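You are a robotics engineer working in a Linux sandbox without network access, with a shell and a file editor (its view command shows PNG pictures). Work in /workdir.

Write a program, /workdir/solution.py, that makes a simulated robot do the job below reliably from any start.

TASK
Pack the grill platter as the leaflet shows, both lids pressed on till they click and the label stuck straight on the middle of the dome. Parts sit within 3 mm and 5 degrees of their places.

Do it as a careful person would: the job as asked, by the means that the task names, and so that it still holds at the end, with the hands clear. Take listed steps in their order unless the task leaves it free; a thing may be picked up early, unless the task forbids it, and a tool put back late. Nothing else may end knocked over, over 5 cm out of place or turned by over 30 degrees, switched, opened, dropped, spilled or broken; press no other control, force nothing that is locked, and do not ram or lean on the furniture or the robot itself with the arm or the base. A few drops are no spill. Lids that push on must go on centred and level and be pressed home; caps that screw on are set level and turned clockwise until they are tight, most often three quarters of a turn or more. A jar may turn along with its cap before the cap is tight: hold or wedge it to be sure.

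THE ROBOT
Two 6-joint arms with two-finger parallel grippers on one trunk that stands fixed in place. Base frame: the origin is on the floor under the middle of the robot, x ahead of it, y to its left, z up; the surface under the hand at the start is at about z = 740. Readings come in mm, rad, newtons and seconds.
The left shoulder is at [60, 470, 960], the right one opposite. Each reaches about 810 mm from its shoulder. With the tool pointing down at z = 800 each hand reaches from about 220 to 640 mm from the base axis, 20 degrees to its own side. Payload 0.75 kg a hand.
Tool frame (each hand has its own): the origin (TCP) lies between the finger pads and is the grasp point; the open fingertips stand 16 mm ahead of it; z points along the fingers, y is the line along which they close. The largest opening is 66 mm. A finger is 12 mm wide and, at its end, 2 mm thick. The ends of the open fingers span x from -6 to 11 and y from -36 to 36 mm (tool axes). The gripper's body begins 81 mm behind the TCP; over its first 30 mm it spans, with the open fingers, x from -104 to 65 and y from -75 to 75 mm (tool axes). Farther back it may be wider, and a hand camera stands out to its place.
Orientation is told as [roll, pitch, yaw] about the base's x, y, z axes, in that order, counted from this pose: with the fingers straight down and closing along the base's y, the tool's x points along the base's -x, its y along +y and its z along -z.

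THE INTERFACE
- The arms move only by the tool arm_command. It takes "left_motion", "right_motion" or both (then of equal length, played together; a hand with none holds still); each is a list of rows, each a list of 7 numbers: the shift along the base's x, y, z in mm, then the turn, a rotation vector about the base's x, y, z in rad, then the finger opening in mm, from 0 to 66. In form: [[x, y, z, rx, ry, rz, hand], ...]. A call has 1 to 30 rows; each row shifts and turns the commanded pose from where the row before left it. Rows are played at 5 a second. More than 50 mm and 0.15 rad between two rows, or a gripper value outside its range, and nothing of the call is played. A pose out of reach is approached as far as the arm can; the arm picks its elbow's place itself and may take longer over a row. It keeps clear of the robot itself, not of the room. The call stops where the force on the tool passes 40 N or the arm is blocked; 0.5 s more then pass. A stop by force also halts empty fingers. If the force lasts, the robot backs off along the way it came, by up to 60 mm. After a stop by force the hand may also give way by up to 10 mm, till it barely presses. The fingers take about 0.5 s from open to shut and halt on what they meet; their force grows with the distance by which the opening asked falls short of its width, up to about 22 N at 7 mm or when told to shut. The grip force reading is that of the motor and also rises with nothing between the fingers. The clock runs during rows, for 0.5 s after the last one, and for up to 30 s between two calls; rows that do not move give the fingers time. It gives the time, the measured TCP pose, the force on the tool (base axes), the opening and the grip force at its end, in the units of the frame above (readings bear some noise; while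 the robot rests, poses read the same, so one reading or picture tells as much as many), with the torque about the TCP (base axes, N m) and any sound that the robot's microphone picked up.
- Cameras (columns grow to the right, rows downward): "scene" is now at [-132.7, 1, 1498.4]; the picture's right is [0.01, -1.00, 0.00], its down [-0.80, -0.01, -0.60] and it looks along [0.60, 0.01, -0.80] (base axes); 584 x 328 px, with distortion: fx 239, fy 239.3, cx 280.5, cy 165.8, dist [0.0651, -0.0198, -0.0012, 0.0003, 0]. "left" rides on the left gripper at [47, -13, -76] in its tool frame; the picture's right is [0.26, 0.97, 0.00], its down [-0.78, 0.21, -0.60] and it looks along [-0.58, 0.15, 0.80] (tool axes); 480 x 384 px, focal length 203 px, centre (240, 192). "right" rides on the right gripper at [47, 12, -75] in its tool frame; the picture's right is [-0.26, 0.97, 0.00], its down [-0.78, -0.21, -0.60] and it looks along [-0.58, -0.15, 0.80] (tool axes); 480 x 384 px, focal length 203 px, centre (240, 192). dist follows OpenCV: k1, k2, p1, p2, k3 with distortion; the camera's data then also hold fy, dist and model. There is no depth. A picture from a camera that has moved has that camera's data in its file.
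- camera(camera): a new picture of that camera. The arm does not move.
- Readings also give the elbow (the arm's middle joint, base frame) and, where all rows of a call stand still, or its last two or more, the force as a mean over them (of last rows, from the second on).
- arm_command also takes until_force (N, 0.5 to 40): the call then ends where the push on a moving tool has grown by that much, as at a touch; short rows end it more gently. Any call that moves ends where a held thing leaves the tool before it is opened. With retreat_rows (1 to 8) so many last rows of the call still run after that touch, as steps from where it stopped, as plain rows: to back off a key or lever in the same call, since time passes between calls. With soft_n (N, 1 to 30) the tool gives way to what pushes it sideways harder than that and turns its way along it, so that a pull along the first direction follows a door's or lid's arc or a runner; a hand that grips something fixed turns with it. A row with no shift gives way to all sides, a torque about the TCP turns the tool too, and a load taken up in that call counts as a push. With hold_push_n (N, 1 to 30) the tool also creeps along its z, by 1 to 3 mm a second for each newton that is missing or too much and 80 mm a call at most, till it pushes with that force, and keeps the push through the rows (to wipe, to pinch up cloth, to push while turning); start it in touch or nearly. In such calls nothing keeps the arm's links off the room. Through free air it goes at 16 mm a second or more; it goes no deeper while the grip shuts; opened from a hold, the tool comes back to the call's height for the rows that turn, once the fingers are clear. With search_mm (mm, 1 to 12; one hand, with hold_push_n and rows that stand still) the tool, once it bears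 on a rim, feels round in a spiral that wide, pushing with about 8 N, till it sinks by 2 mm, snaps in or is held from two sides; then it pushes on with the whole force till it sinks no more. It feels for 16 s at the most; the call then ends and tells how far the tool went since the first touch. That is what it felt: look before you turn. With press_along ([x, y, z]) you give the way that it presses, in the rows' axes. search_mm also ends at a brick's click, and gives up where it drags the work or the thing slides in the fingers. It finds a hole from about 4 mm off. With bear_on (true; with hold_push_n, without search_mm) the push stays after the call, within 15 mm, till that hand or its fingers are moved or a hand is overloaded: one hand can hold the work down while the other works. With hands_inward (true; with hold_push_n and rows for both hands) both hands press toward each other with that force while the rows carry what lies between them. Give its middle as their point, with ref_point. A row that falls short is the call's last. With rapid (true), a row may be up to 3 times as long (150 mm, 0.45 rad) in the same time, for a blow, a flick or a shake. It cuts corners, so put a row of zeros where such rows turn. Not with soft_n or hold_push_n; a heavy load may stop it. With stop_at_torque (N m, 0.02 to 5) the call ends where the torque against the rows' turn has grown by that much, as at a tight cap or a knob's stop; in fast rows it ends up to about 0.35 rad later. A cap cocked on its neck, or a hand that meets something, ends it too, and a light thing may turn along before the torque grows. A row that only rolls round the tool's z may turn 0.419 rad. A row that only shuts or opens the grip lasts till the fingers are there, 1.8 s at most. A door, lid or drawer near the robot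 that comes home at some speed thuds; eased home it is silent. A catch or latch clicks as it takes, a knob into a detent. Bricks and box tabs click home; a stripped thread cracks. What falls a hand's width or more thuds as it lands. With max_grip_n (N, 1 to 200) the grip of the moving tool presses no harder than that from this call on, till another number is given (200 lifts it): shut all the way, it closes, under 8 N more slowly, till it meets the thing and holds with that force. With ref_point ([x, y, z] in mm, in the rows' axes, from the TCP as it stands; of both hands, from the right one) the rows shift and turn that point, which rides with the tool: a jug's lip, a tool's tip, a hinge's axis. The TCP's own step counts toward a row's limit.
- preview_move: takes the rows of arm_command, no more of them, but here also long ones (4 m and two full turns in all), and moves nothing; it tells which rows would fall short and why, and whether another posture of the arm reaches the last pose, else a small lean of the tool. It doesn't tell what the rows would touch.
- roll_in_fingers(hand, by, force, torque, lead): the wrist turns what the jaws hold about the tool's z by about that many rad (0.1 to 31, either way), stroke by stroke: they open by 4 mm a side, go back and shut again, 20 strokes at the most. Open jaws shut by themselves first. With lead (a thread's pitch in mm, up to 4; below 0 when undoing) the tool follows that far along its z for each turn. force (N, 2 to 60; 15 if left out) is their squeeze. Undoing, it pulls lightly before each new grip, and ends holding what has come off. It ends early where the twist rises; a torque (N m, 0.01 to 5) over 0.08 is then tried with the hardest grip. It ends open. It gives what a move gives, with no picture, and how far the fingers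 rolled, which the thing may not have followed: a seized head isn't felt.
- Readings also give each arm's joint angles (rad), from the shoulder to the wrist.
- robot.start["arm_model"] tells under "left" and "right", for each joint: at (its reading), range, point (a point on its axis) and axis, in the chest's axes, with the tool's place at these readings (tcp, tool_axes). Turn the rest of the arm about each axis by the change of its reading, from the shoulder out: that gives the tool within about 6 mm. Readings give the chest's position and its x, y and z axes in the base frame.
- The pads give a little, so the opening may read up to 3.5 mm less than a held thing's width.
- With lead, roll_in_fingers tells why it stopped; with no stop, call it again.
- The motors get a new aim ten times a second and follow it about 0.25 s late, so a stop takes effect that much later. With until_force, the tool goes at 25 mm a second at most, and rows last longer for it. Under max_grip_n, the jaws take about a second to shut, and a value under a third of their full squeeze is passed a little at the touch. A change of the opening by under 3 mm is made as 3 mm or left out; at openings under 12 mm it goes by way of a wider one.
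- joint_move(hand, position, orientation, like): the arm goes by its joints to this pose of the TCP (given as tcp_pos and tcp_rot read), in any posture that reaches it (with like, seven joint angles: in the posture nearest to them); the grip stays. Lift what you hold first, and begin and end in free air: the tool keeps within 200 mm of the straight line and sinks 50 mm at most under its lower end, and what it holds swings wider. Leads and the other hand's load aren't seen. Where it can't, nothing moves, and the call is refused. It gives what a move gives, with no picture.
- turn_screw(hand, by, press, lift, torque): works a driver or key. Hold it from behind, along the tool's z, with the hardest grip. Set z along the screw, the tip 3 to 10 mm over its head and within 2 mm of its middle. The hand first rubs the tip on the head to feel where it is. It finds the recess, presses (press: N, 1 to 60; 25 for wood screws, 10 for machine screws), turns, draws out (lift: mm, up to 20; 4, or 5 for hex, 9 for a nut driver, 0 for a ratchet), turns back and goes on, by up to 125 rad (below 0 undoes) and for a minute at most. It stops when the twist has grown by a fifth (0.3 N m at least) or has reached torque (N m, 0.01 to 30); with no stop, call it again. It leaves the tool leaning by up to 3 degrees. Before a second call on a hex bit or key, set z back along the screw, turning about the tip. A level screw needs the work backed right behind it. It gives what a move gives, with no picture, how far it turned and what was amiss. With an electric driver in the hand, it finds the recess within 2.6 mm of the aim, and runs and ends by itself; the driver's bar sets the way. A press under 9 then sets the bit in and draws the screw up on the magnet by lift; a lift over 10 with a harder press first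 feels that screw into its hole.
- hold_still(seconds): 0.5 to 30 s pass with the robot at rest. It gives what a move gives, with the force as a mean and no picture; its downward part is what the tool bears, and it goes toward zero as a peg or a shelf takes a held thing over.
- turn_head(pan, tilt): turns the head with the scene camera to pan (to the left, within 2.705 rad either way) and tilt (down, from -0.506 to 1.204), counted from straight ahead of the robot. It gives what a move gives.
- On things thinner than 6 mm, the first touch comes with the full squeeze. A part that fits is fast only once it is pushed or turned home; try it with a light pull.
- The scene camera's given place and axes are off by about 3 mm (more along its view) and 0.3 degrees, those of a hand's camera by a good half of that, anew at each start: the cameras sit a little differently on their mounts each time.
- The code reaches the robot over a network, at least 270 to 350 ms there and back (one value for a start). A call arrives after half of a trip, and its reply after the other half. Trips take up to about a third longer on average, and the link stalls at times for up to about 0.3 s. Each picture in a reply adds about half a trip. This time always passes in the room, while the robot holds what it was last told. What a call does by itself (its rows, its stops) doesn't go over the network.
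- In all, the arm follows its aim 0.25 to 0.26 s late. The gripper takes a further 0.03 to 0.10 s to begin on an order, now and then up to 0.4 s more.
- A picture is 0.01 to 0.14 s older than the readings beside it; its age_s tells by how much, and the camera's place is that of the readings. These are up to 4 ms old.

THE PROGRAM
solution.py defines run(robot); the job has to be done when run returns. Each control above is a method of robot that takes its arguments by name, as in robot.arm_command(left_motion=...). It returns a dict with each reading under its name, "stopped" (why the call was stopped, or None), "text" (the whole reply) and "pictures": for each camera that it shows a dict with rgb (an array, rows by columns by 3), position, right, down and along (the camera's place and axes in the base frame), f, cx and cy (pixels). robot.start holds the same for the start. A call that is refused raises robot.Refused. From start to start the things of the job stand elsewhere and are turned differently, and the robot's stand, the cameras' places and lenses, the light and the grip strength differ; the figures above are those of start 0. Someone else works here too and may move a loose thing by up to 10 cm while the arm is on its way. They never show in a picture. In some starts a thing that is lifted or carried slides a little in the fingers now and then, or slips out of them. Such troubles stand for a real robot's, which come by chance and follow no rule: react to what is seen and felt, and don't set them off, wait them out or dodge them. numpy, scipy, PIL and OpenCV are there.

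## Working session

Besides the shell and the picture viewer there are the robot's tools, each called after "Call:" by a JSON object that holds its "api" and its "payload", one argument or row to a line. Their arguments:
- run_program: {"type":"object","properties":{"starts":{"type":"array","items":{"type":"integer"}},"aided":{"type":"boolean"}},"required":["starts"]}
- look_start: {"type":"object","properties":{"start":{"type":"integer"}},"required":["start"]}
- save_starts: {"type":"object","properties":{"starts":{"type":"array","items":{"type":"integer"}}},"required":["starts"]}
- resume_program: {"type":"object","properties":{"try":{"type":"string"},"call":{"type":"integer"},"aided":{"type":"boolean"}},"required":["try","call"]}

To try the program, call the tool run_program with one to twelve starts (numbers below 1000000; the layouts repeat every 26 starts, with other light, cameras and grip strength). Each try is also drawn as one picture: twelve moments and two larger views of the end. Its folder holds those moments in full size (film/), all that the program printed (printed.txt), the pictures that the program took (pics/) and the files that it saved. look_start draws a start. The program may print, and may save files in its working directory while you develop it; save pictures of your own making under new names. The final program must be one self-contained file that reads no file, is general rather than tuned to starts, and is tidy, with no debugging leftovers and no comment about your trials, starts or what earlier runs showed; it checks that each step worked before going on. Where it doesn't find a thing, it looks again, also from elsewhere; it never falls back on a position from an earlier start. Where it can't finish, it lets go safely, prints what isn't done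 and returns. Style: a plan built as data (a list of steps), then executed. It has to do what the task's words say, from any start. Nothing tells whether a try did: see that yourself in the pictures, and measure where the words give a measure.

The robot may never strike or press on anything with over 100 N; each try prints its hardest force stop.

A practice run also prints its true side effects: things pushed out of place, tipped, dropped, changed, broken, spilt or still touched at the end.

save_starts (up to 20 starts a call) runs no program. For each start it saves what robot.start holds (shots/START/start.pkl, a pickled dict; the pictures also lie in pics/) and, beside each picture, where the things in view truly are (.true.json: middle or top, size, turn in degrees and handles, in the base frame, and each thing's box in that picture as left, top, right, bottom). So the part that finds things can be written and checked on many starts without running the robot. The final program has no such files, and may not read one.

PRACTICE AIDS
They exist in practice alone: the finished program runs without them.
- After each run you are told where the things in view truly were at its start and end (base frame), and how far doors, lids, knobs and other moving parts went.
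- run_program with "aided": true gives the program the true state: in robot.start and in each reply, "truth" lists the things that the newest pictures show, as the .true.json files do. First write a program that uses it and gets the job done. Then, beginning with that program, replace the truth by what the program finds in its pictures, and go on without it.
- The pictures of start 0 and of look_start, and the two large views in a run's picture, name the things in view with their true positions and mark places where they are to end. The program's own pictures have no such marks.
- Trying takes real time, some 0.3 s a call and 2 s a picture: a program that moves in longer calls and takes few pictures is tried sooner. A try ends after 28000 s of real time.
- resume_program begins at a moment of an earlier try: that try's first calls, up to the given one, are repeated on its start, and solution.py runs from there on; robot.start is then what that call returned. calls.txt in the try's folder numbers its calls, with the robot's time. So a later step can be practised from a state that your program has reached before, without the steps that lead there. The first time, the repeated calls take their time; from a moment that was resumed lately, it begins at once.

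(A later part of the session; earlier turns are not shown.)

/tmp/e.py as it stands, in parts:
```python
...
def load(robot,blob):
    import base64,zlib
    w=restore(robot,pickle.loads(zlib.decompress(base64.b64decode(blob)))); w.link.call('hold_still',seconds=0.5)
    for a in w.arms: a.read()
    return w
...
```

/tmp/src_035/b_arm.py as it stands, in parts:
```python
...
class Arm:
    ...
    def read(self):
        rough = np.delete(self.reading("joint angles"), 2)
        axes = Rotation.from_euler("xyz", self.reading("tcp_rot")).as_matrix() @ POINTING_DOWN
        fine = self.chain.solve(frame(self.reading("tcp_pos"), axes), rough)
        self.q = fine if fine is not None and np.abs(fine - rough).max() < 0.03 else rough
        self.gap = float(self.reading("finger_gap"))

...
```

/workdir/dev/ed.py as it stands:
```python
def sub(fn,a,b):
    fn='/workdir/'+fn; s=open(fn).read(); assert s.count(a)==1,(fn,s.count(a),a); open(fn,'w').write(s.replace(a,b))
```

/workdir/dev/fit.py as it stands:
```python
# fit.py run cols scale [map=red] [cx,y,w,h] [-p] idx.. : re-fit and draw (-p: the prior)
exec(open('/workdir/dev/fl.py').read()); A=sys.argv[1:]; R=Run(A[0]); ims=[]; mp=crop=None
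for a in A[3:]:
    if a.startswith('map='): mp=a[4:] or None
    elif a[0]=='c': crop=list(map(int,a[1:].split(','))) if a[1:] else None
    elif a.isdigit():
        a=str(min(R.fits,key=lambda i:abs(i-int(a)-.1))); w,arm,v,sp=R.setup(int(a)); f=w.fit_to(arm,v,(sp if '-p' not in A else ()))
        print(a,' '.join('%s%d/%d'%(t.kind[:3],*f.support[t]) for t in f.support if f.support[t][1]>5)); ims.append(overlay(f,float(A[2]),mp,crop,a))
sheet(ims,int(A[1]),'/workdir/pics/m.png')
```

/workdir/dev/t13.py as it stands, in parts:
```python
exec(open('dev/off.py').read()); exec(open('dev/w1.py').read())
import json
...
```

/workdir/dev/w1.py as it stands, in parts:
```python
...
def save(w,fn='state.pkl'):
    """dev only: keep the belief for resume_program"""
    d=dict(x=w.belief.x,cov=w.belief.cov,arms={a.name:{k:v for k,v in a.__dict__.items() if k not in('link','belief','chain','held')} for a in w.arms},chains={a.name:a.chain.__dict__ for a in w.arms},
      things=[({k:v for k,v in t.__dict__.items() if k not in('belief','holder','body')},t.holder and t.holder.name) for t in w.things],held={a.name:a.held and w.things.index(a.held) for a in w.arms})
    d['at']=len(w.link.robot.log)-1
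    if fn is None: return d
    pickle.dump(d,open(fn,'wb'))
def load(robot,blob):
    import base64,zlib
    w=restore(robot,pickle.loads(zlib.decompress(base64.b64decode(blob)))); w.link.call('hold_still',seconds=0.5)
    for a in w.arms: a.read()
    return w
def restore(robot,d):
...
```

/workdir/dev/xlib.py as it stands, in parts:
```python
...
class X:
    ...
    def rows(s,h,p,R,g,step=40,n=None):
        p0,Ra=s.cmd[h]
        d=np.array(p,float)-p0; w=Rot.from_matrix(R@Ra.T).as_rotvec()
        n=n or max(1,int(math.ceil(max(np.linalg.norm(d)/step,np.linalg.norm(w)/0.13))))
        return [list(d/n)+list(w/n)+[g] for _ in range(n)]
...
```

Call:
{"api": "run_program", "payload": {
  "starts": [7,8,11,13,14,15,16,17],
  "aided": true
}}

```text
start 7: the program ran to its end; ended at 861 s after 354 calls; force stops 0; side effects: none; picture: runs/038_start7/film.png
truly, at the start (base frame, mm): platter tray middle [490.0, 220.0, 753.0], turned -90.0 degrees; plain patty middle [307.0, -51.0, 757.0], turned -93.0 degrees; cheese-topped patty middle [397.0, -55.0, 758.0], turned -93.0 degrees; plain patty middle [304.0, -136.0, 757.0], turned -93.0 degrees; cheese-topped patty middle [393.0, -140.0, 758.0], turned -93.0 degrees; plain patty middle [300.0, -221.0, 757.0], turned -93.0 degrees; cheese-topped patty middle [390.0, -225.0, 758.0], turned -93.0 degrees; beef sausage middle [282.0, 238.0, 759.0], turned -90.0 degrees; beef sausage middle [283.0, 98.0, 759.0], turned -90.0 degrees; beef sausage middle [332.0, 238.0, 759.0], turned -90.0 degrees; beef sausage middle [333.0, 98.0, 759.0], turned -90.0 degrees; butter cup middle [513.0, -73.0, 756.0], turned -101.0 degrees; platter label middle [571.0, -166.0, 815.0], turned -88.0 degrees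; cup lid middle [595.0, -6.0, 745.0], turned -110.0 degrees; clear dome lid middle [456.0, 545.0, 771.0], turned 8.0 degrees; sausage board middle [307.0, 168.0, 744.0], turned -90.0 degrees
truly, at the end (base frame, mm): platter tray middle [490.0, 220.0, 753.0], turned -90.0 degrees; plain patty middle [561.0, 323.0, 753.0], turned 89.0 degrees; cheese-topped patty middle [490.0, 325.0, 754.0], turned -90.0 degrees; plain patty middle [421.0, 323.0, 753.0], turned 91.0 degrees; cheese-topped patty middle [560.0, 115.0, 754.0], turned -90.0 degrees; plain patty middle [490.0, 115.0, 753.0], turned 90.0 degrees; cheese-topped patty middle [418.0, 115.0, 754.0], turned -179.0 degrees; beef sausage middle [576.0, 219.0, 755.0], turned -91.0 degrees; beef sausage middle [541.0, 220.0, 755.0], turned -90.0 degrees; beef sausage middle [404.0, 220.0, 755.0], turned -90.0 degrees; beef sausage middle [439.0, 221.0, 755.0], turned -91.0 degrees; platter label middle [571.0, -166.0, 815.0], turned -88.0 degrees; cup lid middle [489.0, 220.0, 774.0], turned -117.0 degrees; clear dome lid middle [456.0, 545.0, 771.0], turned 8.0 degrees; sausage board middle [307.0, 168.0, 744.0], turned -90.0 degrees; leaflet middle [763.0, 143.0, 873.0], turned -85.0 degrees
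Trying to pack a plain patty: the plain patty let the fingers shut to 1 mm
Traceback (most recent call last):
  File "solution.py", line 2300, in run
    try: _run(r)
         ~~~~^^^
  File "solution.py", line 2168, in run
    while left_to_do and attempt(world, *left_to_do[0]):
                         ~~~~~~~^^^^^^^^^^^^^^^^^^^^^^^
  File "solution.py", line 2267, in at1
    k=[i for i,s in enumerate(PLAN) if s[0]==name and (A[0] is not pack or s[3]==A[2])][0]; save(w,'state%02d.pkl'%k)
                                                                                            ~~~~^^^^^^^^^^^^^^^^^^^^^
  File "solution.py", line 2194, in save
    pickle.dump(d,open(fn,'wb'))
    ~~~~~~~~~~~^^^^^^^^^^^^^^^^^
_pickle.PicklingError: Can't pickle <class '<run_path>.Thing'>: import of module '<run_path>' failed

start 8: the program ran to its end; ended at 872 s after 355 calls; force stops 0; side effects: none; picture: runs/038_start8/film.png
truly, at the start (base frame, mm): platter tray middle [501.0, 214.0, 753.0], turned -93.0 degrees; plain patty middle [313.0, -72.0, 757.0], turned -92.0 degrees; cheese-topped patty middle [403.0, -75.0, 758.0], turned -92.0 degrees; plain patty middle [311.0, -157.0, 757.0], turned -92.0 degrees; cheese-topped patty middle [401.0, -160.0, 758.0], turned -92.0 degrees; plain patty middle [309.0, -242.0, 757.0], turned -92.0 degrees; cheese-topped patty middle [399.0, -245.0, 758.0], turned -92.0 degrees; beef sausage middle [267.0, 262.0, 759.0], turned -86.0 degrees; beef sausage middle [276.0, 123.0, 759.0], turned -86.0 degrees; beef sausage middle [317.0, 266.0, 759.0], turned -86.0 degrees; beef sausage middle [326.0, 126.0, 759.0], turned -86.0 degrees; butter cup middle [499.0, -29.0, 756.0], turned -85.0 degrees; platter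 label middle [516.0, -151.0, 815.0], turned -99.0 degrees; cup lid middle [614.0, -35.0, 745.0], turned -98.0 degrees; clear dome lid middle [532.0, 527.0, 771.0], turned -2.0 degrees; patty board middle [356.0, -158.0, 744.0], turned -92.0 degrees
truly, at the end (base frame, mm): platter tray middle [496.0, 211.0, 753.0], turned -93.0 degrees; plain patty middle [572.0, 312.0, 753.0], turned -95.0 degrees; cheese-topped patty middle [501.0, 316.0, 754.0], turned -92.0 degrees; plain patty middle [431.0, 320.0, 753.0], turned 86.0 degrees; cheese-topped patty middle [562.0, 105.0, 754.0], turned 88.0 degrees; plain patty middle [492.0, 108.0, 753.0], turned 88.0 degrees; cheese-topped patty middle [421.0, 110.0, 754.0], turned -2.0 degrees; beef sausage middle [581.0, 208.0, 755.0], turned -93.0 degrees; beef sausage middle [546.0, 209.0, 755.0], turned -93.0 degrees; beef sausage middle [409.0, 215.0, 755.0], turned -93.0 degrees; beef sausage middle [445.0, 213.0, 755.0], turned -93.0 degrees; butter cup middle [495.0, 212.0, 760.0], turned -100.0 degrees; platter label middle [516.0, -151.0, 815.0], turned -99.0 degrees; cup lid middle [495.0, 212.0, 774.0], turned -115.0 degrees; clear dome lid middle [532.0, 527.0, 771.0], turned -2.0 degrees; sausage board middle [297.0, 194.0, 744.0], turned -86.0 degrees
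Traceback (most recent call last):
  File "solution.py", line 2300, in run
    try: _run(r)
         ~~~~^^^
  File "solution.py", line 2168, in run
    while left_to_do and attempt(world, *left_to_do[0]):
                         ~~~~~~~^^^^^^^^^^^^^^^^^^^^^^^
  File "solution.py", line 2267, in at1
    k=[i for i,s in enumerate(PLAN) if s[0]==name and (A[0] is not pack or s[3]==A[2])][0]; save(w,'state%02d.pkl'%k)
                                                                                            ~~~~^^^^^^^^^^^^^^^^^^^^^
  File "solution.py", line 2194, in save
    pickle.dump(d,open(fn,'wb'))
    ~~~~~~~~~~~^^^^^^^^^^^^^^^^^
_pickle.PicklingError: Can't pickle <class '<run_path>.Thing'>: import of module '<run_path>' failed

start 11: the program ran to its end; ended at 985 s after 402 calls; force stops 0; side effects: none; picture: runs/038_start11/film.png
truly, at the start (base frame, mm): platter tray middle [519.0, 38.0, 753.0], turned -90.0 degrees; plain patty middle [341.0, -219.0, 757.0], turned -88.0 degrees; cheese-topped patty middle [431.0, -216.0, 758.0], turned -88.0 degrees; plain patty middle [344.0, -304.0, 757.0], turned -88.0 degrees; cheese-topped patty middle [434.0, -301.0, 758.0], turned -88.0 degrees; plain patty middle [348.0, -389.0, 757.0], turned -88.0 degrees; cheese-topped patty middle [437.0, -385.0, 758.0], turned -88.0 degrees; beef sausage middle [307.0, 152.0, 759.0], turned -91.0 degrees; beef sausage middle [306.0, 12.0, 759.0], turned -91.0 degrees; beef sausage middle [357.0, 151.0, 759.0], turned -91.0 degrees; beef sausage middle [356.0, 11.0, 759.0], turned -91.0 degrees; butter cup middle [549.0, -192.0, 756.0], turned -86.0 degrees; platter label middle [542.0, -336.0, 815.0], turned -83.0 degrees; cup lid middle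 [644.0, -207.0, 745.0], turned -102.0 degrees; clear dome lid middle [503.0, 411.0, 771.0], turned 0.0 degrees; sausage board middle [332.0, 81.0, 744.0], turned -91.0 degrees
truly, at the end (base frame, mm): platter tray middle [519.0, 42.0, 753.0], turned -90.0 degrees; plain patty middle [588.0, 146.0, 753.0], turned -83.0 degrees; cheese-topped patty middle [518.0, 147.0, 754.0], turned -89.0 degrees; plain patty middle [450.0, 147.0, 753.0], turned 89.0 degrees; cheese-topped patty middle [589.0, -62.0, 754.0], turned 1.0 degrees; plain patty middle [520.0, -61.0, 753.0], turned -95.0 degrees; cheese-topped patty middle [450.0, -64.0, 754.0], turned 89.0 degrees; beef sausage middle [607.0, 42.0, 755.0], turned 91.0 degrees; beef sausage middle [571.0, 41.0, 755.0], turned -88.0 degrees; beef sausage middle [434.0, 41.0, 755.0], turned -90.0 degrees; beef sausage middle [468.0, 42.0, 755.0], turned -90.0 degrees; butter cup middle [518.0, 42.0, 760.0], turned -9.0 degrees; platter label middle [542.0, -336.0, 815.0], turned -83.0 degrees; cup lid middle [518.0, 42.0, 774.0], turned -33.0 degrees; clear dome lid middle [503.0, 411.0, 771.0], turned 0.0 degrees; sausage board middle [332.0, 81.0, 744.0], turned -91.0 degrees
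Trying to pack a cheese patty: the right arm was stopped: stopped in row 7 (right hand): the held thing left the tool; the commanded pose is now the measured one
Trying to put the butter cup in the middle: the butter cup isn't where it should be
Traceback (most recent call last):
  File "solution.py", line 2300, in run
    try: _run(r)
         ~~~~^^^
  File "solution.py", line 2168, in run
    while left_to_do and attempt(world, *left_to_do[0]):
                         ~~~~~~~^^^^^^^^^^^^^^^^^^^^^^^
  File "solution.py", line 2267, in at1
    k=[i for i,s in enumerate(PLAN) if s[0]==name and (A[0] is not pack or s[3]==A[2])][0]; save(w,'state%02d.pkl'%k)
                                                                                            ~~~~^^^^^^^^^^^^^^^^^^^^^
  File "solution.py", line 2194, in save
    pickle.dump(d,open(fn,'wb'))
    ~~~~~~~~~~~^^^^^^^^^^^^^^^^^
_pickle.PicklingError: Can't pickle <class '<run_path>.Thing'>: import of module '<run_path>' failed

start 13: the program ran to its end; ended at 1106 s after 454 calls; force stops 0; side effects: platter cup lid is still touched; picture: runs/038_start13/film.png
truly, at the start (base frame, mm): platter tray middle [549.0, 156.0, 753.0], turned -91.0 degrees; plain patty middle [359.0, -111.0, 757.0], turned -89.0 degrees; cheese-topped patty middle [449.0, -109.0, 758.0], turned -89.0 degrees; plain patty middle [361.0, -196.0, 757.0], turned -89.0 degrees; cheese-topped patty middle [451.0, -194.0, 758.0], turned -89.0 degrees; plain patty middle [363.0, -281.0, 757.0], turned -89.0 degrees; cheese-topped patty middle [453.0, -279.0, 758.0], turned -89.0 degrees; beef sausage middle [317.0, 242.0, 759.0], turned -92.0 degrees; beef sausage middle [311.0, 102.0, 759.0], turned -92.0 degrees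; beef sausage middle [367.0, 240.0, 759.0], turned -92.0 degrees; beef sausage middle [361.0, 100.0, 759.0], turned -92.0 degrees; butter cup middle [565.0, -93.0, 756.0], turned -107.0 degrees; platter label middle [700.0, -239.0, 815.0], turned -82.0 degrees; cup lid middle [644.0, -65.0, 745.0], turned -85.0 degrees; clear dome lid middle [506.0, 506.0, 771.0], turned 14.0 degrees; sausage board middle [339.0, 171.0, 744.0], turned -92.0 degrees
truly, at the end (base frame, mm): platter tray middle [549.0, 156.0, 753.0], turned -91.0 degrees; plain patty middle [622.0, 260.0, 753.0], turned -91.0 degrees; cheese-topped patty middle [551.0, 262.0, 754.0], turned -91.0 degrees; plain patty middle [482.0, 262.0, 753.0], turned 87.0 degrees; cheese-topped patty middle [615.0, 52.0, 754.0], turned 89.0 degrees; plain patty middle [547.0, 52.0, 753.0], turned 89.0 degrees; cheese-topped patty middle [475.0, 53.0, 754.0], turned -1.0 degrees; beef sausage middle [636.0, 154.0, 755.0], turned 89.0 degrees; beef sausage middle [599.0, 155.0, 755.0], turned -91.0 degrees; beef sausage middle [463.0, 159.0, 755.0], turned -91.0 degrees; beef sausage middle [498.0, 158.0, 755.0], turned -91.0 degrees; butter cup middle [548.0, 156.0, 760.0], turned -105.0 degrees; platter label middle [700.0, -239.0, 815.0], turned -82.0 degrees; cup lid middle [551.0, 154.0, 795.0], turned -87.0 degrees; clear dome lid middle [506.0, 506.0, 771.0], turned 14.0 degrees; sausage board middle [340.0, 170.0, 744.0], turned -92.0 degrees
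Trying to pack a plain patty: the plain patty didn't come between the fingers
Trying to put the butter cup in the middle: the butter cup isn't where it should be
Trying to close the butter cup: the left arm was stopped: out of reach
Trying to close the butter cup: the left hand can't reach [552.0 156.0 836.0]
Trying to close the butter cup: the left hand can't reach [552.0 156.0 836.0]
Trying to close the butter cup: the left hand can't reach [552.0 156.0 836.0]
Trying to close the butter cup: the left hand can't reach [552.0 156.0 836.0]
Trying to close the butter cup: the left hand can't reach [552.0 156.0 836.0]
The hands couldn't be taken away: the left hand can't reach [552.0 156.0 836.0]
Not done: close the butter cup; check the packing; close the dome; stick the label on; smooth the label; check the label

start 14: the program ran to its end; ended at 815 s after 336 calls; force stops 0; side effects: none; picture: runs/038_start14/film.png
truly, at the start (base frame, mm): platter tray middle [518.0, 58.0, 753.0], turned -91.0 degrees; plain patty middle [342.0, -212.0, 757.0], turned -81.0 degrees; cheese-topped patty middle [431.0, -197.0, 758.0], turned -81.0 degrees; plain patty middle [356.0, -296.0, 757.0], turned -81.0 degrees; cheese-topped patty middle [445.0, -281.0, 758.0], turned -81.0 degrees; plain patty middle [370.0, -380.0, 757.0], turned -81.0 degrees; cheese-topped patty middle [458.0, -365.0, 758.0], turned -81.0 degrees; beef sausage middle [305.0, 149.0, 759.0], turned -89.0 degrees; beef sausage middle [308.0, 9.0, 759.0], turned -89.0 degrees; beef sausage middle [355.0, 150.0, 759.0], turned -89.0 degrees; beef sausage middle [358.0, 10.0, 759.0], turned -89.0 degrees; butter cup middle [564.0, -166.0, 756.0], turned -88.0 degrees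; platter label middle [665.0, -336.0, 815.0], turned -62.0 degrees; cup lid middle [684.0, -162.0, 745.0], turned -119.0 degrees; clear dome lid middle [509.0, 385.0, 771.0], turned 1.0 degrees; patty board middle [400.0, -289.0, 744.0], turned -81.0 degrees
truly, at the end (base frame, mm): platter tray middle [518.0, 58.0, 753.0], turned -91.0 degrees; plain patty middle [591.0, 161.0, 753.0], turned -91.0 degrees; cheese-topped patty middle [519.0, 163.0, 754.0], turned -91.0 degrees; plain patty middle [450.0, 163.0, 753.0], turned -92.0 degrees; cheese-topped patty middle [586.0, -48.0, 754.0], turned 90.0 degrees; plain patty middle [515.0, -46.0, 753.0], turned -91.0 degrees; cheese-topped patty middle [446.0, -45.0, 754.0], turned 88.0 degrees; beef sausage middle [605.0, 56.0, 755.0], turned 89.0 degrees; beef sausage middle [568.0, 56.0, 755.0], turned -91.0 degrees; beef sausage middle [432.0, 60.0, 755.0], turned -91.0 degrees; beef sausage middle [468.0, 59.0, 755.0], turned -91.0 degrees; butter cup middle [518.0, 59.0, 760.0], turned -99.0 degrees; platter label middle [665.0, -336.0, 815.0], turned -62.0 degrees; cup lid middle [518.0, 59.0, 774.0], turned -103.0 degrees; clear dome lid middle [509.0, 385.0, 771.0], turned 1.0 degrees; sausage board middle [332.0, 79.0, 744.0], turned -89.0 degrees
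Traceback (most recent call last):
  File "solution.py", line 2300, in run
    try: _run(r)
         ~~~~^^^
  File "solution.py", line 2168, in run
    while left_to_do and attempt(world, *left_to_do[0]):
                         ~~~~~~~^^^^^^^^^^^^^^^^^^^^^^^
  File "solution.py", line 2267, in at1
    k=[i for i,s in enumerate(PLAN) if s[0]==name and (A[0] is not pack or s[3]==A[2])][0]; save(w,'state%02d.pkl'%k)
                                                                                            ~~~~^^^^^^^^^^^^^^^^^^^^^
  File "solution.py", line 2194, in save
    pickle.dump(d,open(fn,'wb'))
    ~~~~~~~~~~~^^^^^^^^^^^^^^^^^
_pickle.PicklingError: Can't pickle <class '<run_path>.Thing'>: import of module '<run_path>' failed

start 15: the program ran to its end; ended at 1030 s after 429 calls; force stops 0; side effects: none; picture: runs/038_start15/film.png
truly, at the start (base frame, mm): platter tray middle [523.0, 202.0, 753.0], turned -96.0 degrees; plain patty middle [307.0, -85.0, 757.0], turned -93.0 degrees; cheese-topped patty middle [396.0, -90.0, 758.0], turned -93.0 degrees; plain patty middle [302.0, -169.0, 757.0], turned -93.0 degrees; cheese-topped patty middle [392.0, -175.0, 758.0], turned -93.0 degrees; plain patty middle [297.0, -254.0, 757.0], turned -93.0 degrees; cheese-topped patty middle [387.0, -259.0, 758.0], turned -93.0 degrees; beef sausage middle [275.0, 210.0, 759.0], turned -90.0 degrees; beef sausage middle [276.0, 70.0, 759.0], turned -90.0 degrees; beef sausage middle [325.0, 211.0, 759.0], turned -90.0 degrees; beef sausage middle [326.0, 71.0, 759.0], turned -90.0 degrees; butter cup middle [514.0, -51.0, 756.0], turned -95.0 degrees; platter label middle [630.0, -159.0, 815.0], turned -110.0 degrees; cup lid middle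 [598.0, -35.0, 745.0], turned -116.0 degrees; clear dome lid middle [464.0, 536.0, 771.0], turned 2.0 degrees; patty board middle [347.0, -172.0, 744.0], turned -93.0 degrees
truly, at the end (base frame, mm): platter tray middle [523.0, 202.0, 753.0], turned -96.0 degrees; plain patty middle [605.0, 297.0, 753.0], turned -96.0 degrees; cheese-topped patty middle [535.0, 306.0, 754.0], turned -96.0 degrees; plain patty middle [465.0, 312.0, 753.0], turned 85.0 degrees; cheese-topped patty middle [583.0, 91.0, 754.0], turned 84.0 degrees; plain patty middle [512.0, 97.0, 753.0], turned 81.0 degrees; cheese-topped patty middle [442.0, 106.0, 754.0], turned 84.0 degrees; beef sausage middle [609.0, 192.0, 755.0], turned -96.0 degrees; beef sausage middle [573.0, 197.0, 755.0], turned -96.0 degrees; beef sausage middle [437.0, 212.0, 755.0], turned -96.0 degrees; beef sausage middle [474.0, 207.0, 755.0], turned -96.0 degrees; platter label middle [630.0, -159.0, 815.0], turned -110.0 degrees; cup lid middle [522.0, 201.0, 774.0], turned -112.0 degrees; clear dome lid middle [464.0, 536.0, 771.0], turned 2.0 degrees; sausage board middle [300.0, 141.0, 744.0], turned -90.0 degrees; leaflet middle [820.0, 163.0, 873.0], turned -89.0 degrees
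Trying to pack a plain patty: the left arm was stopped: stopped in row 8 (left hand): the held thing left the tool; the commanded pose is now the measured one
Trying to pack a cheese patty: the cheese patty isn't where it should be
Traceback (most recent call last):
  File "solution.py", line 2300, in run
    try: _run(r)
         ~~~~^^^
  File "solution.py", line 2168, in run
    while left_to_do and attempt(world, *left_to_do[0]):
                         ~~~~~~~^^^^^^^^^^^^^^^^^^^^^^^
  File "solution.py", line 2267, in at1
    k=[i for i,s in enumerate(PLAN) if s[0]==name and (A[0] is not pack or s[3]==A[2])][0]; save(w,'state%02d.pkl'%k)
                                                                                            ~~~~^^^^^^^^^^^^^^^^^^^^^
  File "solution.py", line 2194, in save
    pickle.dump(d,open(fn,'wb'))
    ~~~~~~~~~~~^^^^^^^^^^^^^^^^^
_pickle.PicklingError: Can't pickle <class '<run_path>.Thing'>: import of module '<run_path>' failed

start 16: the program ran to its end; ended at 873 s after 360 calls; force stops 0; side effects: none; picture: runs/038_start16/film.png
truly, at the start (base frame, mm): platter tray middle [513.0, 187.0, 753.0], turned -93.0 degrees; plain patty middle [300.0, -83.0, 757.0], turned -89.0 degrees; cheese-topped patty middle [390.0, -81.0, 758.0], turned -89.0 degrees; plain patty middle [302.0, -168.0, 757.0], turned -89.0 degrees; cheese-topped patty middle [392.0, -166.0, 758.0], turned -89.0 degrees; plain patty middle [304.0, -253.0, 757.0], turned -89.0 degrees; cheese-topped patty middle [394.0, -251.0, 758.0], turned -89.0 degrees; beef sausage middle [282.0, 278.0, 759.0], turned -90.0 degrees; beef sausage middle [283.0, 138.0, 759.0], turned -90.0 degrees; beef sausage middle [332.0, 279.0, 759.0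], turned -90.0 degrees; beef sausage middle [333.0, 139.0, 759.0], turned -90.0 degrees; butter cup middle [521.0, -20.0, 756.0], turned -88.0 degrees; platter label middle [542.0, -217.0, 815.0], turned -88.0 degrees; cup lid middle [604.0, -41.0, 745.0], turned -89.0 degrees; clear dome lid middle [431.0, 536.0, 771.0], turned 5.0 degrees; sausage board middle [308.0, 208.0, 744.0], turned -90.0 degrees
truly, at the end (base frame, mm): platter tray middle [513.0, 187.0, 753.0], turned -93.0 degrees; plain patty middle [589.0, 288.0, 753.0], turned -93.0 degrees; cheese-topped patty middle [519.0, 291.0, 754.0], turned -93.0 degrees; plain patty middle [448.0, 294.0, 753.0], turned 86.0 degrees; cheese-topped patty middle [578.0, 80.0, 754.0], turned 87.0 degrees; plain patty middle [507.0, 84.0, 753.0], turned 87.0 degrees; cheese-topped patty middle [438.0, 86.0, 754.0], turned -2.0 degrees; beef sausage middle [599.0, 182.0, 755.0], turned -93.0 degrees; beef sausage middle [564.0, 184.0, 755.0], turned -93.0 degrees; beef sausage middle [427.0, 192.0, 755.0], turned -93.0 degrees; beef sausage middle [462.0, 189.0, 755.0], turned -93.0 degrees; platter label middle [542.0, -217.0, 815.0], turned -88.0 degrees; cup lid middle [512.0, 188.0, 774.0], turned -80.0 degrees; clear dome lid middle [431.0, 536.0, 771.0], turned 5.0 degrees; sausage board middle [308.0, 208.0, 744.0], turned -90.0 degrees; leaflet middle [758.0, 193.0, 873.0], turned -91.0 degrees
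Traceback (most recent call last):
  File "solution.py", line 2300, in run
    try: _run(r)
         ~~~~^^^
  File "solution.py", line 2168, in run
    while left_to_do and attempt(world, *left_to_do[0]):
                         ~~~~~~~^^^^^^^^^^^^^^^^^^^^^^^
  File "solution.py", line 2267, in at1
    k=[i for i,s in enumerate(PLAN) if s[0]==name and (A[0] is not pack or s[3]==A[2])][0]; save(w,'state%02d.pkl'%k)
                                                                                            ~~~~^^^^^^^^^^^^^^^^^^^^^
  File "solution.py", line 2194, in save
    pickle.dump(d,open(fn,'wb'))
    ~~~~~~~~~~~^^^^^^^^^^^^^^^^^
_pickle.PicklingError: Can't pickle <class '<run_path>.Thing'>: import of module '<run_path>' failed

start 17: the program ran to its end; ended at 870 s after 367 calls; force stops 0; side effects: none; picture: runs/038_start17/film.png
truly, at the start (base frame, mm): platter tray middle [497.0, 219.0, 753.0], turned -88.0 degrees; plain patty middle [290.0, -27.0, 757.0], turned -87.0 degrees; cheese-topped patty middle [380.0, -23.0, 758.0], turned -87.0 degrees; plain patty middle [294.0, -112.0, 757.0], turned -87.0 degrees; cheese-topped patty middle [384.0, -108.0, 758.0], turned -87.0 degrees; plain patty middle [298.0, -197.0, 757.0], turned -87.0 degrees; cheese-topped patty middle [387.0, -193.0, 758.0], turned -87.0 degrees; beef sausage middle [270.0, 268.0, 759.0], turned -92.0 degrees; beef sausage middle [266.0, 128.0, 759.0], turned -92.0 degrees; beef sausage middle [320.0, 266.0, 759.0], turned -92.0 degrees; beef sausage middle [316.0, 126.0, 759.0], turned -92.0 degrees; butter cup middle [511.0, 9.0, 756.0], turned -92.0 degrees; platter label middle [529.0, -203.0, 815.0], turned -122.0 degrees; cup lid middle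 [492.0, -78.0, 745.0], turned -91.0 degrees; clear dome lid middle [431.0, 556.0, 771.0], turned 7.0 degrees; patty board middle [339.0, -110.0, 744.0], turned -87.0 degrees
truly, at the end (base frame, mm): platter tray middle [496.0, 220.0, 753.0], turned -88.0 degrees; plain patty middle [563.0, 326.0, 753.0], turned 90.0 degrees; cheese-topped patty middle [493.0, 326.0, 754.0], turned -87.0 degrees; plain patty middle [423.0, 320.0, 753.0], turned 91.0 degrees; cheese-topped patty middle [571.0, 119.0, 754.0], turned -88.0 degrees; plain patty middle [500.0, 115.0, 753.0], turned -88.0 degrees; cheese-topped patty middle [429.0, 115.0, 754.0], turned 2.0 degrees; beef sausage middle [582.0, 222.0, 755.0], turned -88.0 degrees; beef sausage middle [547.0, 221.0, 755.0], turned -88.0 degrees; beef sausage middle [409.0, 218.0, 755.0], turned -88.0 degrees; beef sausage middle [445.0, 218.0, 755.0], turned -88.0 degrees; platter label middle [529.0, -203.0, 815.0], turned -122.0 degrees; cup lid middle [495.0, 220.0, 774.0], turned -100.0 degrees; clear dome lid middle [431.0, 556.0, 771.0], turned 7.0 degrees; sausage board middle [293.0, 197.0, 744.0], turned -92.0 degrees; leaflet middle [769.0, 129.0, 873.0], turned -93.0 degrees
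Trying to close the butter cup: the cup lid didn't follow the fingertips
Traceback (most recent call last):
  File "solution.py", line 2300, in run
    try: _run(r)
         ~~~~^^^
  File "solution.py", line 2168, in run
    while left_to_do and attempt(world, *left_to_do[0]):
                         ~~~~~~~^^^^^^^^^^^^^^^^^^^^^^^
  File "solution.py", line 2267, in at1
    k=[i for i,s in enumerate(PLAN) if s[0]==name and (A[0] is not pack or s[3]==A[2])][0]; save(w,'state%02d.pkl'%k)
                                                                                            ~~~~^^^^^^^^^^^^^^^^^^^^^
  File "solution.py", line 2194, in save
    pickle.dump(d,open(fn,'wb'))
    ~~~~~~~~~~~^^^^^^^^^^^^^^^^^
_pickle.PicklingError: Can't pickle <class '<run_path>.Thing'>: import of module '<run_path>' failed
```

```bash
cd /workdir && python3 - <<'E'
exec(open('dev/ed.py').read())
sub('dev/w1.py',"if k not in('belief','holder','body')},t.holder and t.holder.name)","if k not in('belief','holder','body','fixed_to')}|{'fx':t.fixed_to and w.things.index(t.fixed_to)},t.holder and t.holder.name)")
sub('dev/w1.py',"    for a in w.arms:\n        if d['held']","    for t in w.things: t.fixed_to=None if t.__dict__.get('fx') is None else w.things[t.fx]\n    for a in w.arms:\n        if d['held']")
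E
tail -n 42 runs/038_start13/trace.txt | cut -c1-170; echo; grep -B14 -A6 TROUBLE runs/038_start13/trace.txt | head -24 | cut -c1-170; echo; grep -B9 -A12 TROUBLE runs/038_start7/trace.txt | cut -c1-170
```

```text
  407 look r [  1.0   0.3   2.0] [ -0.0  -0.4   0.2] tra72/91 fee32/55 cup121/129
  409 look r [ -0.0  -0.0   0.7] [ -0.0   0.0   0.0] fee17/38 che20/74 cup111/146
    410 ease [ -0.6   0.8 -19.2] -> [ -0.3   0.3   0.7] 0.3deg
  413 look r [ -0.1  -0.7  -1.2] [ -0.0   0.2  -0.1] fee23/46 cup81/117
  413 look r [ -0.1  -0.7  -1.2] [ -0.0   0.2  -0.1] fee23/46 cup81/117
   held gap 56.0 [ -0.4   0.1  -0.6] [ -0.2  -0.0  -0.0] truth [  0.8  -2.7] z[773.0, 784.0] yaw -86 tilt 1
  415 look r [  1.2  -0.8  -1.1] [ -0.1   0.1   0.0] tra75/84 che0/14 cup81/117 dom36/42
  415 look r [  1.2  -0.8  -1.0] [ -0.1   0.1   0.0] tra74/83 che0/14 cup81/117 dom36/42
  417 look r [  0.2  -0.2  -0.3] [  0.2   0.2  -0.2] tra28/41 pla8/21 sau5/57 cup82/115 dom10/13
  417 look r [  0.1  -0.1  -0.3] [  0.2   0.2  -0.2] tra28/41 pla8/21 sau5/57 cup82/116 dom11/13
    418 ease [  2.9  -0.9  -4.5] -> [  0.5   0.4  -1.5] 0.9deg
  419 look r [  0.4  -0.3  -0.1] [  0.1   0.1  -0.2] tra23/39 pla8/20 sau4/58 cup89/116 dom9/11
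  419 look r [  0.5  -0.4  -0.1] [  0.1   0.1  -0.2] tra22/38 pla8/20 sau4/58 cup86/116 dom9/11
    420 ease [  0.0   0.7 -10.1] -> [  1.0   1.3   1.8] 1.1deg
    421 ease [  1.0   1.3   1.8] -> [  0.7   0.6   1.4] 1.4deg
  424 look r [  0.1  -0.0   0.7] [  0.1   0.1   0.0] tra89/101 pla11/26 sau11/57 cup125/147 dom12/27
424 SET cup lid off [ -1.2  -0.4  -0.5] truth [  2.7  -1.6] z[748.0, 759.0] yaw -87 tilt 0 | tray truth [  2.5  -3.1] 
424 PICK left cup lid [299.3 104.6 747.5] tilt 8 stretch 0.684
  428 look l [ -0.2   1.2   0.1] [  0.1   0.1   0.0] tra172/200 pla5/17 cup114/120
  430 look l [  0.3   0.1   0.2] [ -0.0  -0.1  -0.1] tra137/163 sau6/14 sau9/18 cup144/146
    431 ease [ -0.0   2.5   0.0] -> [  0.9  -0.5   0.4] 0.8deg
    432 ease [  0.9  -0.5 -20.6] -> [  0.5  -0.9  -0.5] 0.9deg
  435 look l [ -0.1   0.2  -0.1] [ -0.0   0.1   0.0] tra156/177 cup95/126
   held gap 55.7 [ -2.0  -0.3   4.4] [ -0.1 -12.2   0.0] truth [  0.4  -2.0] z[782.0, 793.0] yaw -87 tilt 0
  438 look l [  0.4   0.2   1.2] [ -0.1  -0.1   0.2] tra370/379 cup80/121
  438 look l [  0.5   0.2   1.2] [ -0.1  -0.1   0.2] tra369/379 cup80/126
  440 look l [ -0.7   0.4  -3.3] [  0.2   0.3  -0.0] tra261/272 cup82/112
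  440 look l [ -0.7   0.4  -3.3] [  0.2   0.3  -0.0] tra261/271 cup79/123
    441 ease [ -6.0   5.2 -15.6] -> [ -7.4   5.2 -22.3] 2.4deg
    442 ease [ -7.4   5.2 -22.3] -> [ -3.7   2.1  -7.6] 1.4deg
    443 ease [ -3.7   2.1  -7.6] -> [ -8.6   5.9 -27.6] 3.0deg
    444 ease [ -8.6   5.9 -27.6] -> [ -1.7   1.6  -6.1] 1.1deg
  445 look l [  0.7  -0.3   2.3] [ -0.1  -0.2   0.1] tra253/261 cup115/116
    446 ease [ -3.7   2.8 -13.1] -> [ -1.6   1.3 -13.5] 3.8deg
    447 ease [ -1.6   1.3 -13.5] -> [ -1.2   0.9 -12.0] 3.8deg
TROUBLE the left arm was stopped: out of reach
TROUBLE the left hand can't reach [552.0 156.0 836.0]
TROUBLE the left hand can't reach [552.0 156.0 836.0]
TROUBLE the left hand can't reach [552.0 156.0 836.0]
TROUBLE the left hand can't reach [552.0 156.0 836.0]
TROUBLE the left hand can't reach [552.0 156.0 836.0]
TROUBLE the left hand can't reach [552.0 156.0 836.0]

   4 found cup lid [652.6 -67.1 740.0] 0 truth [ -8.6   2.1] z[740.0, 751.0] yaw -85 tilt 0
   4 found dome [511.2 507.2 740.0] 12 truth [ -5.2  -1.2] z[740.0, 802.0] yaw 14 tilt 0
  6 look l [  0.8   0.8   0.0] [ -0.3   1.0  -2.2] tra697/764 lab46/47 cup24/24 dom84/84
  8 look l [  1.1   0.4   0.1] [  0.1  -0.1  -0.1] tra855/901 cup28/28
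  11 look r [  3.7   2.0  -0.7] [  0.4  -1.2  -2.7] tra479/552 lab73/76 cup20/20
  13 look r [  0.9  -0.8   0.4] [  0.1   0.0   0.1] tra562/633 sau12/36
15 STEP 1 pack a plain patty t 56.6
15 PICK left plain patty [361.7 -112.6 748.0] tilt 27 stretch 0.929
  18 look l [  2.7   1.9   0.7] [ -0.1  -0.0  -0.1] cup46/46
  20 look l [ -0.2   0.2   0.6] [ -0.0   0.1   0.0] cup14/14
    21 ease [ -0.8   0.6 -23.6] -> [ -0.4   0.4   2.8] 1.1deg
    22 ease [ -0.4   0.4   2.8] -> [ -1.4   4.8  -7.6] 0.9deg
    23 ease [ -1.4   4.8  -7.6] -> [ -1.4   4.2  -7.1] 1.0deg
    24 ease [ -1.4   4.2  -7.1] -> [ -1.4   3.9  -5.8] 0.9deg
TROUBLE the plain patty didn't come between the fingers
   31 found plain patty [360.7 -111.4 748.0] 0 truth [ -1.7   0.4] z[748.0, 766.0] yaw -89 tilt 0
  33 look r [  0.4  -0.2   0.3] [ -0.1  -0.1  -0.1] tra800/902 dom58/74
  33 look r [  0.2  -0.1   0.4] [ -0.1  -0.1  -0.1] tra797/901 dom60/74
  33 look r [ -0.1   0.0   0.4] [ -0.1  -0.1  -0.1] tra800/901 dom57/74
33 PICK left plain patty [360.1 -112.6 753.3] tilt 28 stretch 0.920
  37 look l [  0.5  -0.1   0.4] [ -0.2   0.0  -0.0] cup47/47
--
    355 ease [ -1.5   0.6 -42.2] -> [ -0.2   0.7   0.1] 0.9deg
  358 look r [ -0.3  -0.1  -0.1] [ -0.1   0.0   0.1] tra14/76 but62/62

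    32 ease [  1.7  -0.3   0.0] -> [ -0.3   0.7  -0.4] 0.6deg
    33 ease [ -0.3   0.7 -10.8] -> [  0.4   0.2  -0.1] 0.3deg
  36 look l [  0.0   0.0   0.3] [ -0.0   0.0  -0.1] tra227/234 dom137/155
36 SET plain patty off [ -0.4  -0.5   0.0] truth [ -4.2  -3.0] z[744.0, 762.0] yaw 89 tilt 0 | tray truth [ -5.1  -2.8] 
36 STEP 2 pack a plain patty t 107.7
36 PICK left plain patty [309.3 -133.0 748.0] tilt 27 stretch 0.923
  39 look l [  0.4   0.5  -2.2] [  0.1   0.0  -0.1] 
  41 look l [  0.4   0.0  -0.6] [ -0.0  -0.1  -0.0] 
    42 ease [ -1.5   1.0 -25.0] -> [ -0.1   0.3  -1.0] 0.2deg
TROUBLE the plain patty let the fingers shut to 1 mm
   50 found plain patty [324.3 -162.6 748.0] 0 truth [ -5.3  -2.4] z[748.0, 766.0] yaw -91 tilt 0
  52 look r [ -0.7  -0.1  -0.3] [ -0.2  -0.1   0.1] tra399/482 cup20/20 dom31/39
  52 look r [ -0.8  -0.1  -0.2] [ -0.2  -0.0   0.1] tra397/481 cup20/20 dom31/39
  52 look r [ -1.0  -0.1  -0.1] [ -0.2  -0.0   0.1] tra396/481 cup20/20 dom31/39
  53 look r [ -0.2  -0.0   0.1] [ -0.0  -0.0   0.0] tra400/481 cup20/20 dom31/39
53 PICK left plain patty [323.9 -161.3 748.0] tilt 37 stretch 0.925
  57 look l [  0.5   0.5  -1.0] [  0.2  -0.2  -0.2] 
  59 look l [  0.3  -0.1  -0.2] [ -0.0   0.0   0.1] 
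    60 ease [  1.3   0.3 -25.3] -> [  0.7  -0.1  -0.6] 0.2deg
  63 look l [  0.1  -0.1  -0.2] [ -0.0  -0.0  -0.0] pla69/78
  63 look l [  0.1  -0.1  -0.1] [ -0.0  -0.0  -0.0] pla67/78
   held gap 47.4 [ -0.6  -0.2   0.8] [ -0.1  -0.7   0.1] truth [ -5.9  -4.5] z[781.0, 799.0] yaw -91 tilt 0
```

```bash
cd /workdir && python3 dev/fit.py 038_start13 3 2.2 c110,130,260,250 430 435 438 440 445 417; python3 - <<'E'
import pickle,numpy as np
np.set_printoptions(precision=3,suppress=True,linewidth=200)
log=pickle.load(open('/workdir/runs/038_start13/log.pkl','rb'))
for i in range(19,26):
    n,kw,r=log[i]; rows=np.array(kw.get('left_motion',[[0]*7]))
    print(i,n,len(rows),rows[:,:3].sum(0),r['left_tcp_pos'],np.delete(r['left_joint angles'],2),r['left_contact_force'])
E
```

```text
430 tra137/163 fee54/55 pla20/21 che25/25 che36/52 sau6/14 sau8/8 sau9/18 cup144/146
435 tra156/178 fee52/55 pla20/21 che25/25 che38/51 sau7/8 sau6/6 sau9/13 cup95/126
438 tra369/379 pla52/53 pla26/28 pla11/11 che140/140 che27/30 che144/147 sau33/33 sau113/114 sau24/24 cup80/126
440 tra261/272 pla71/73 pla27/27 che182/182 che37/39 che93/100 sau23/23 sau43/44 sau107/108 but18/18 cup79/123
445 tra253/261 pla56/58 pla18/19 che180/180 che39/40 che89/96 sau15/15 sau49/52 sau122/122 cup115/116
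417 tra28/41 pla8/21 che7/7 sau5/57 but16/18 cup82/116 dom11/13
19 arm_command 10 [  1.338  -2.076 -45.784] [354.9, -113.2, 797.4] [ 1.117  0.972  0.958 -0.07   0.738  0.169] [-2.7, 5.7, -1.4]Traceback (most recent call last):
  File "<stdin>", line 6, in <module>
KeyError: 'left_tcp_pos'
```

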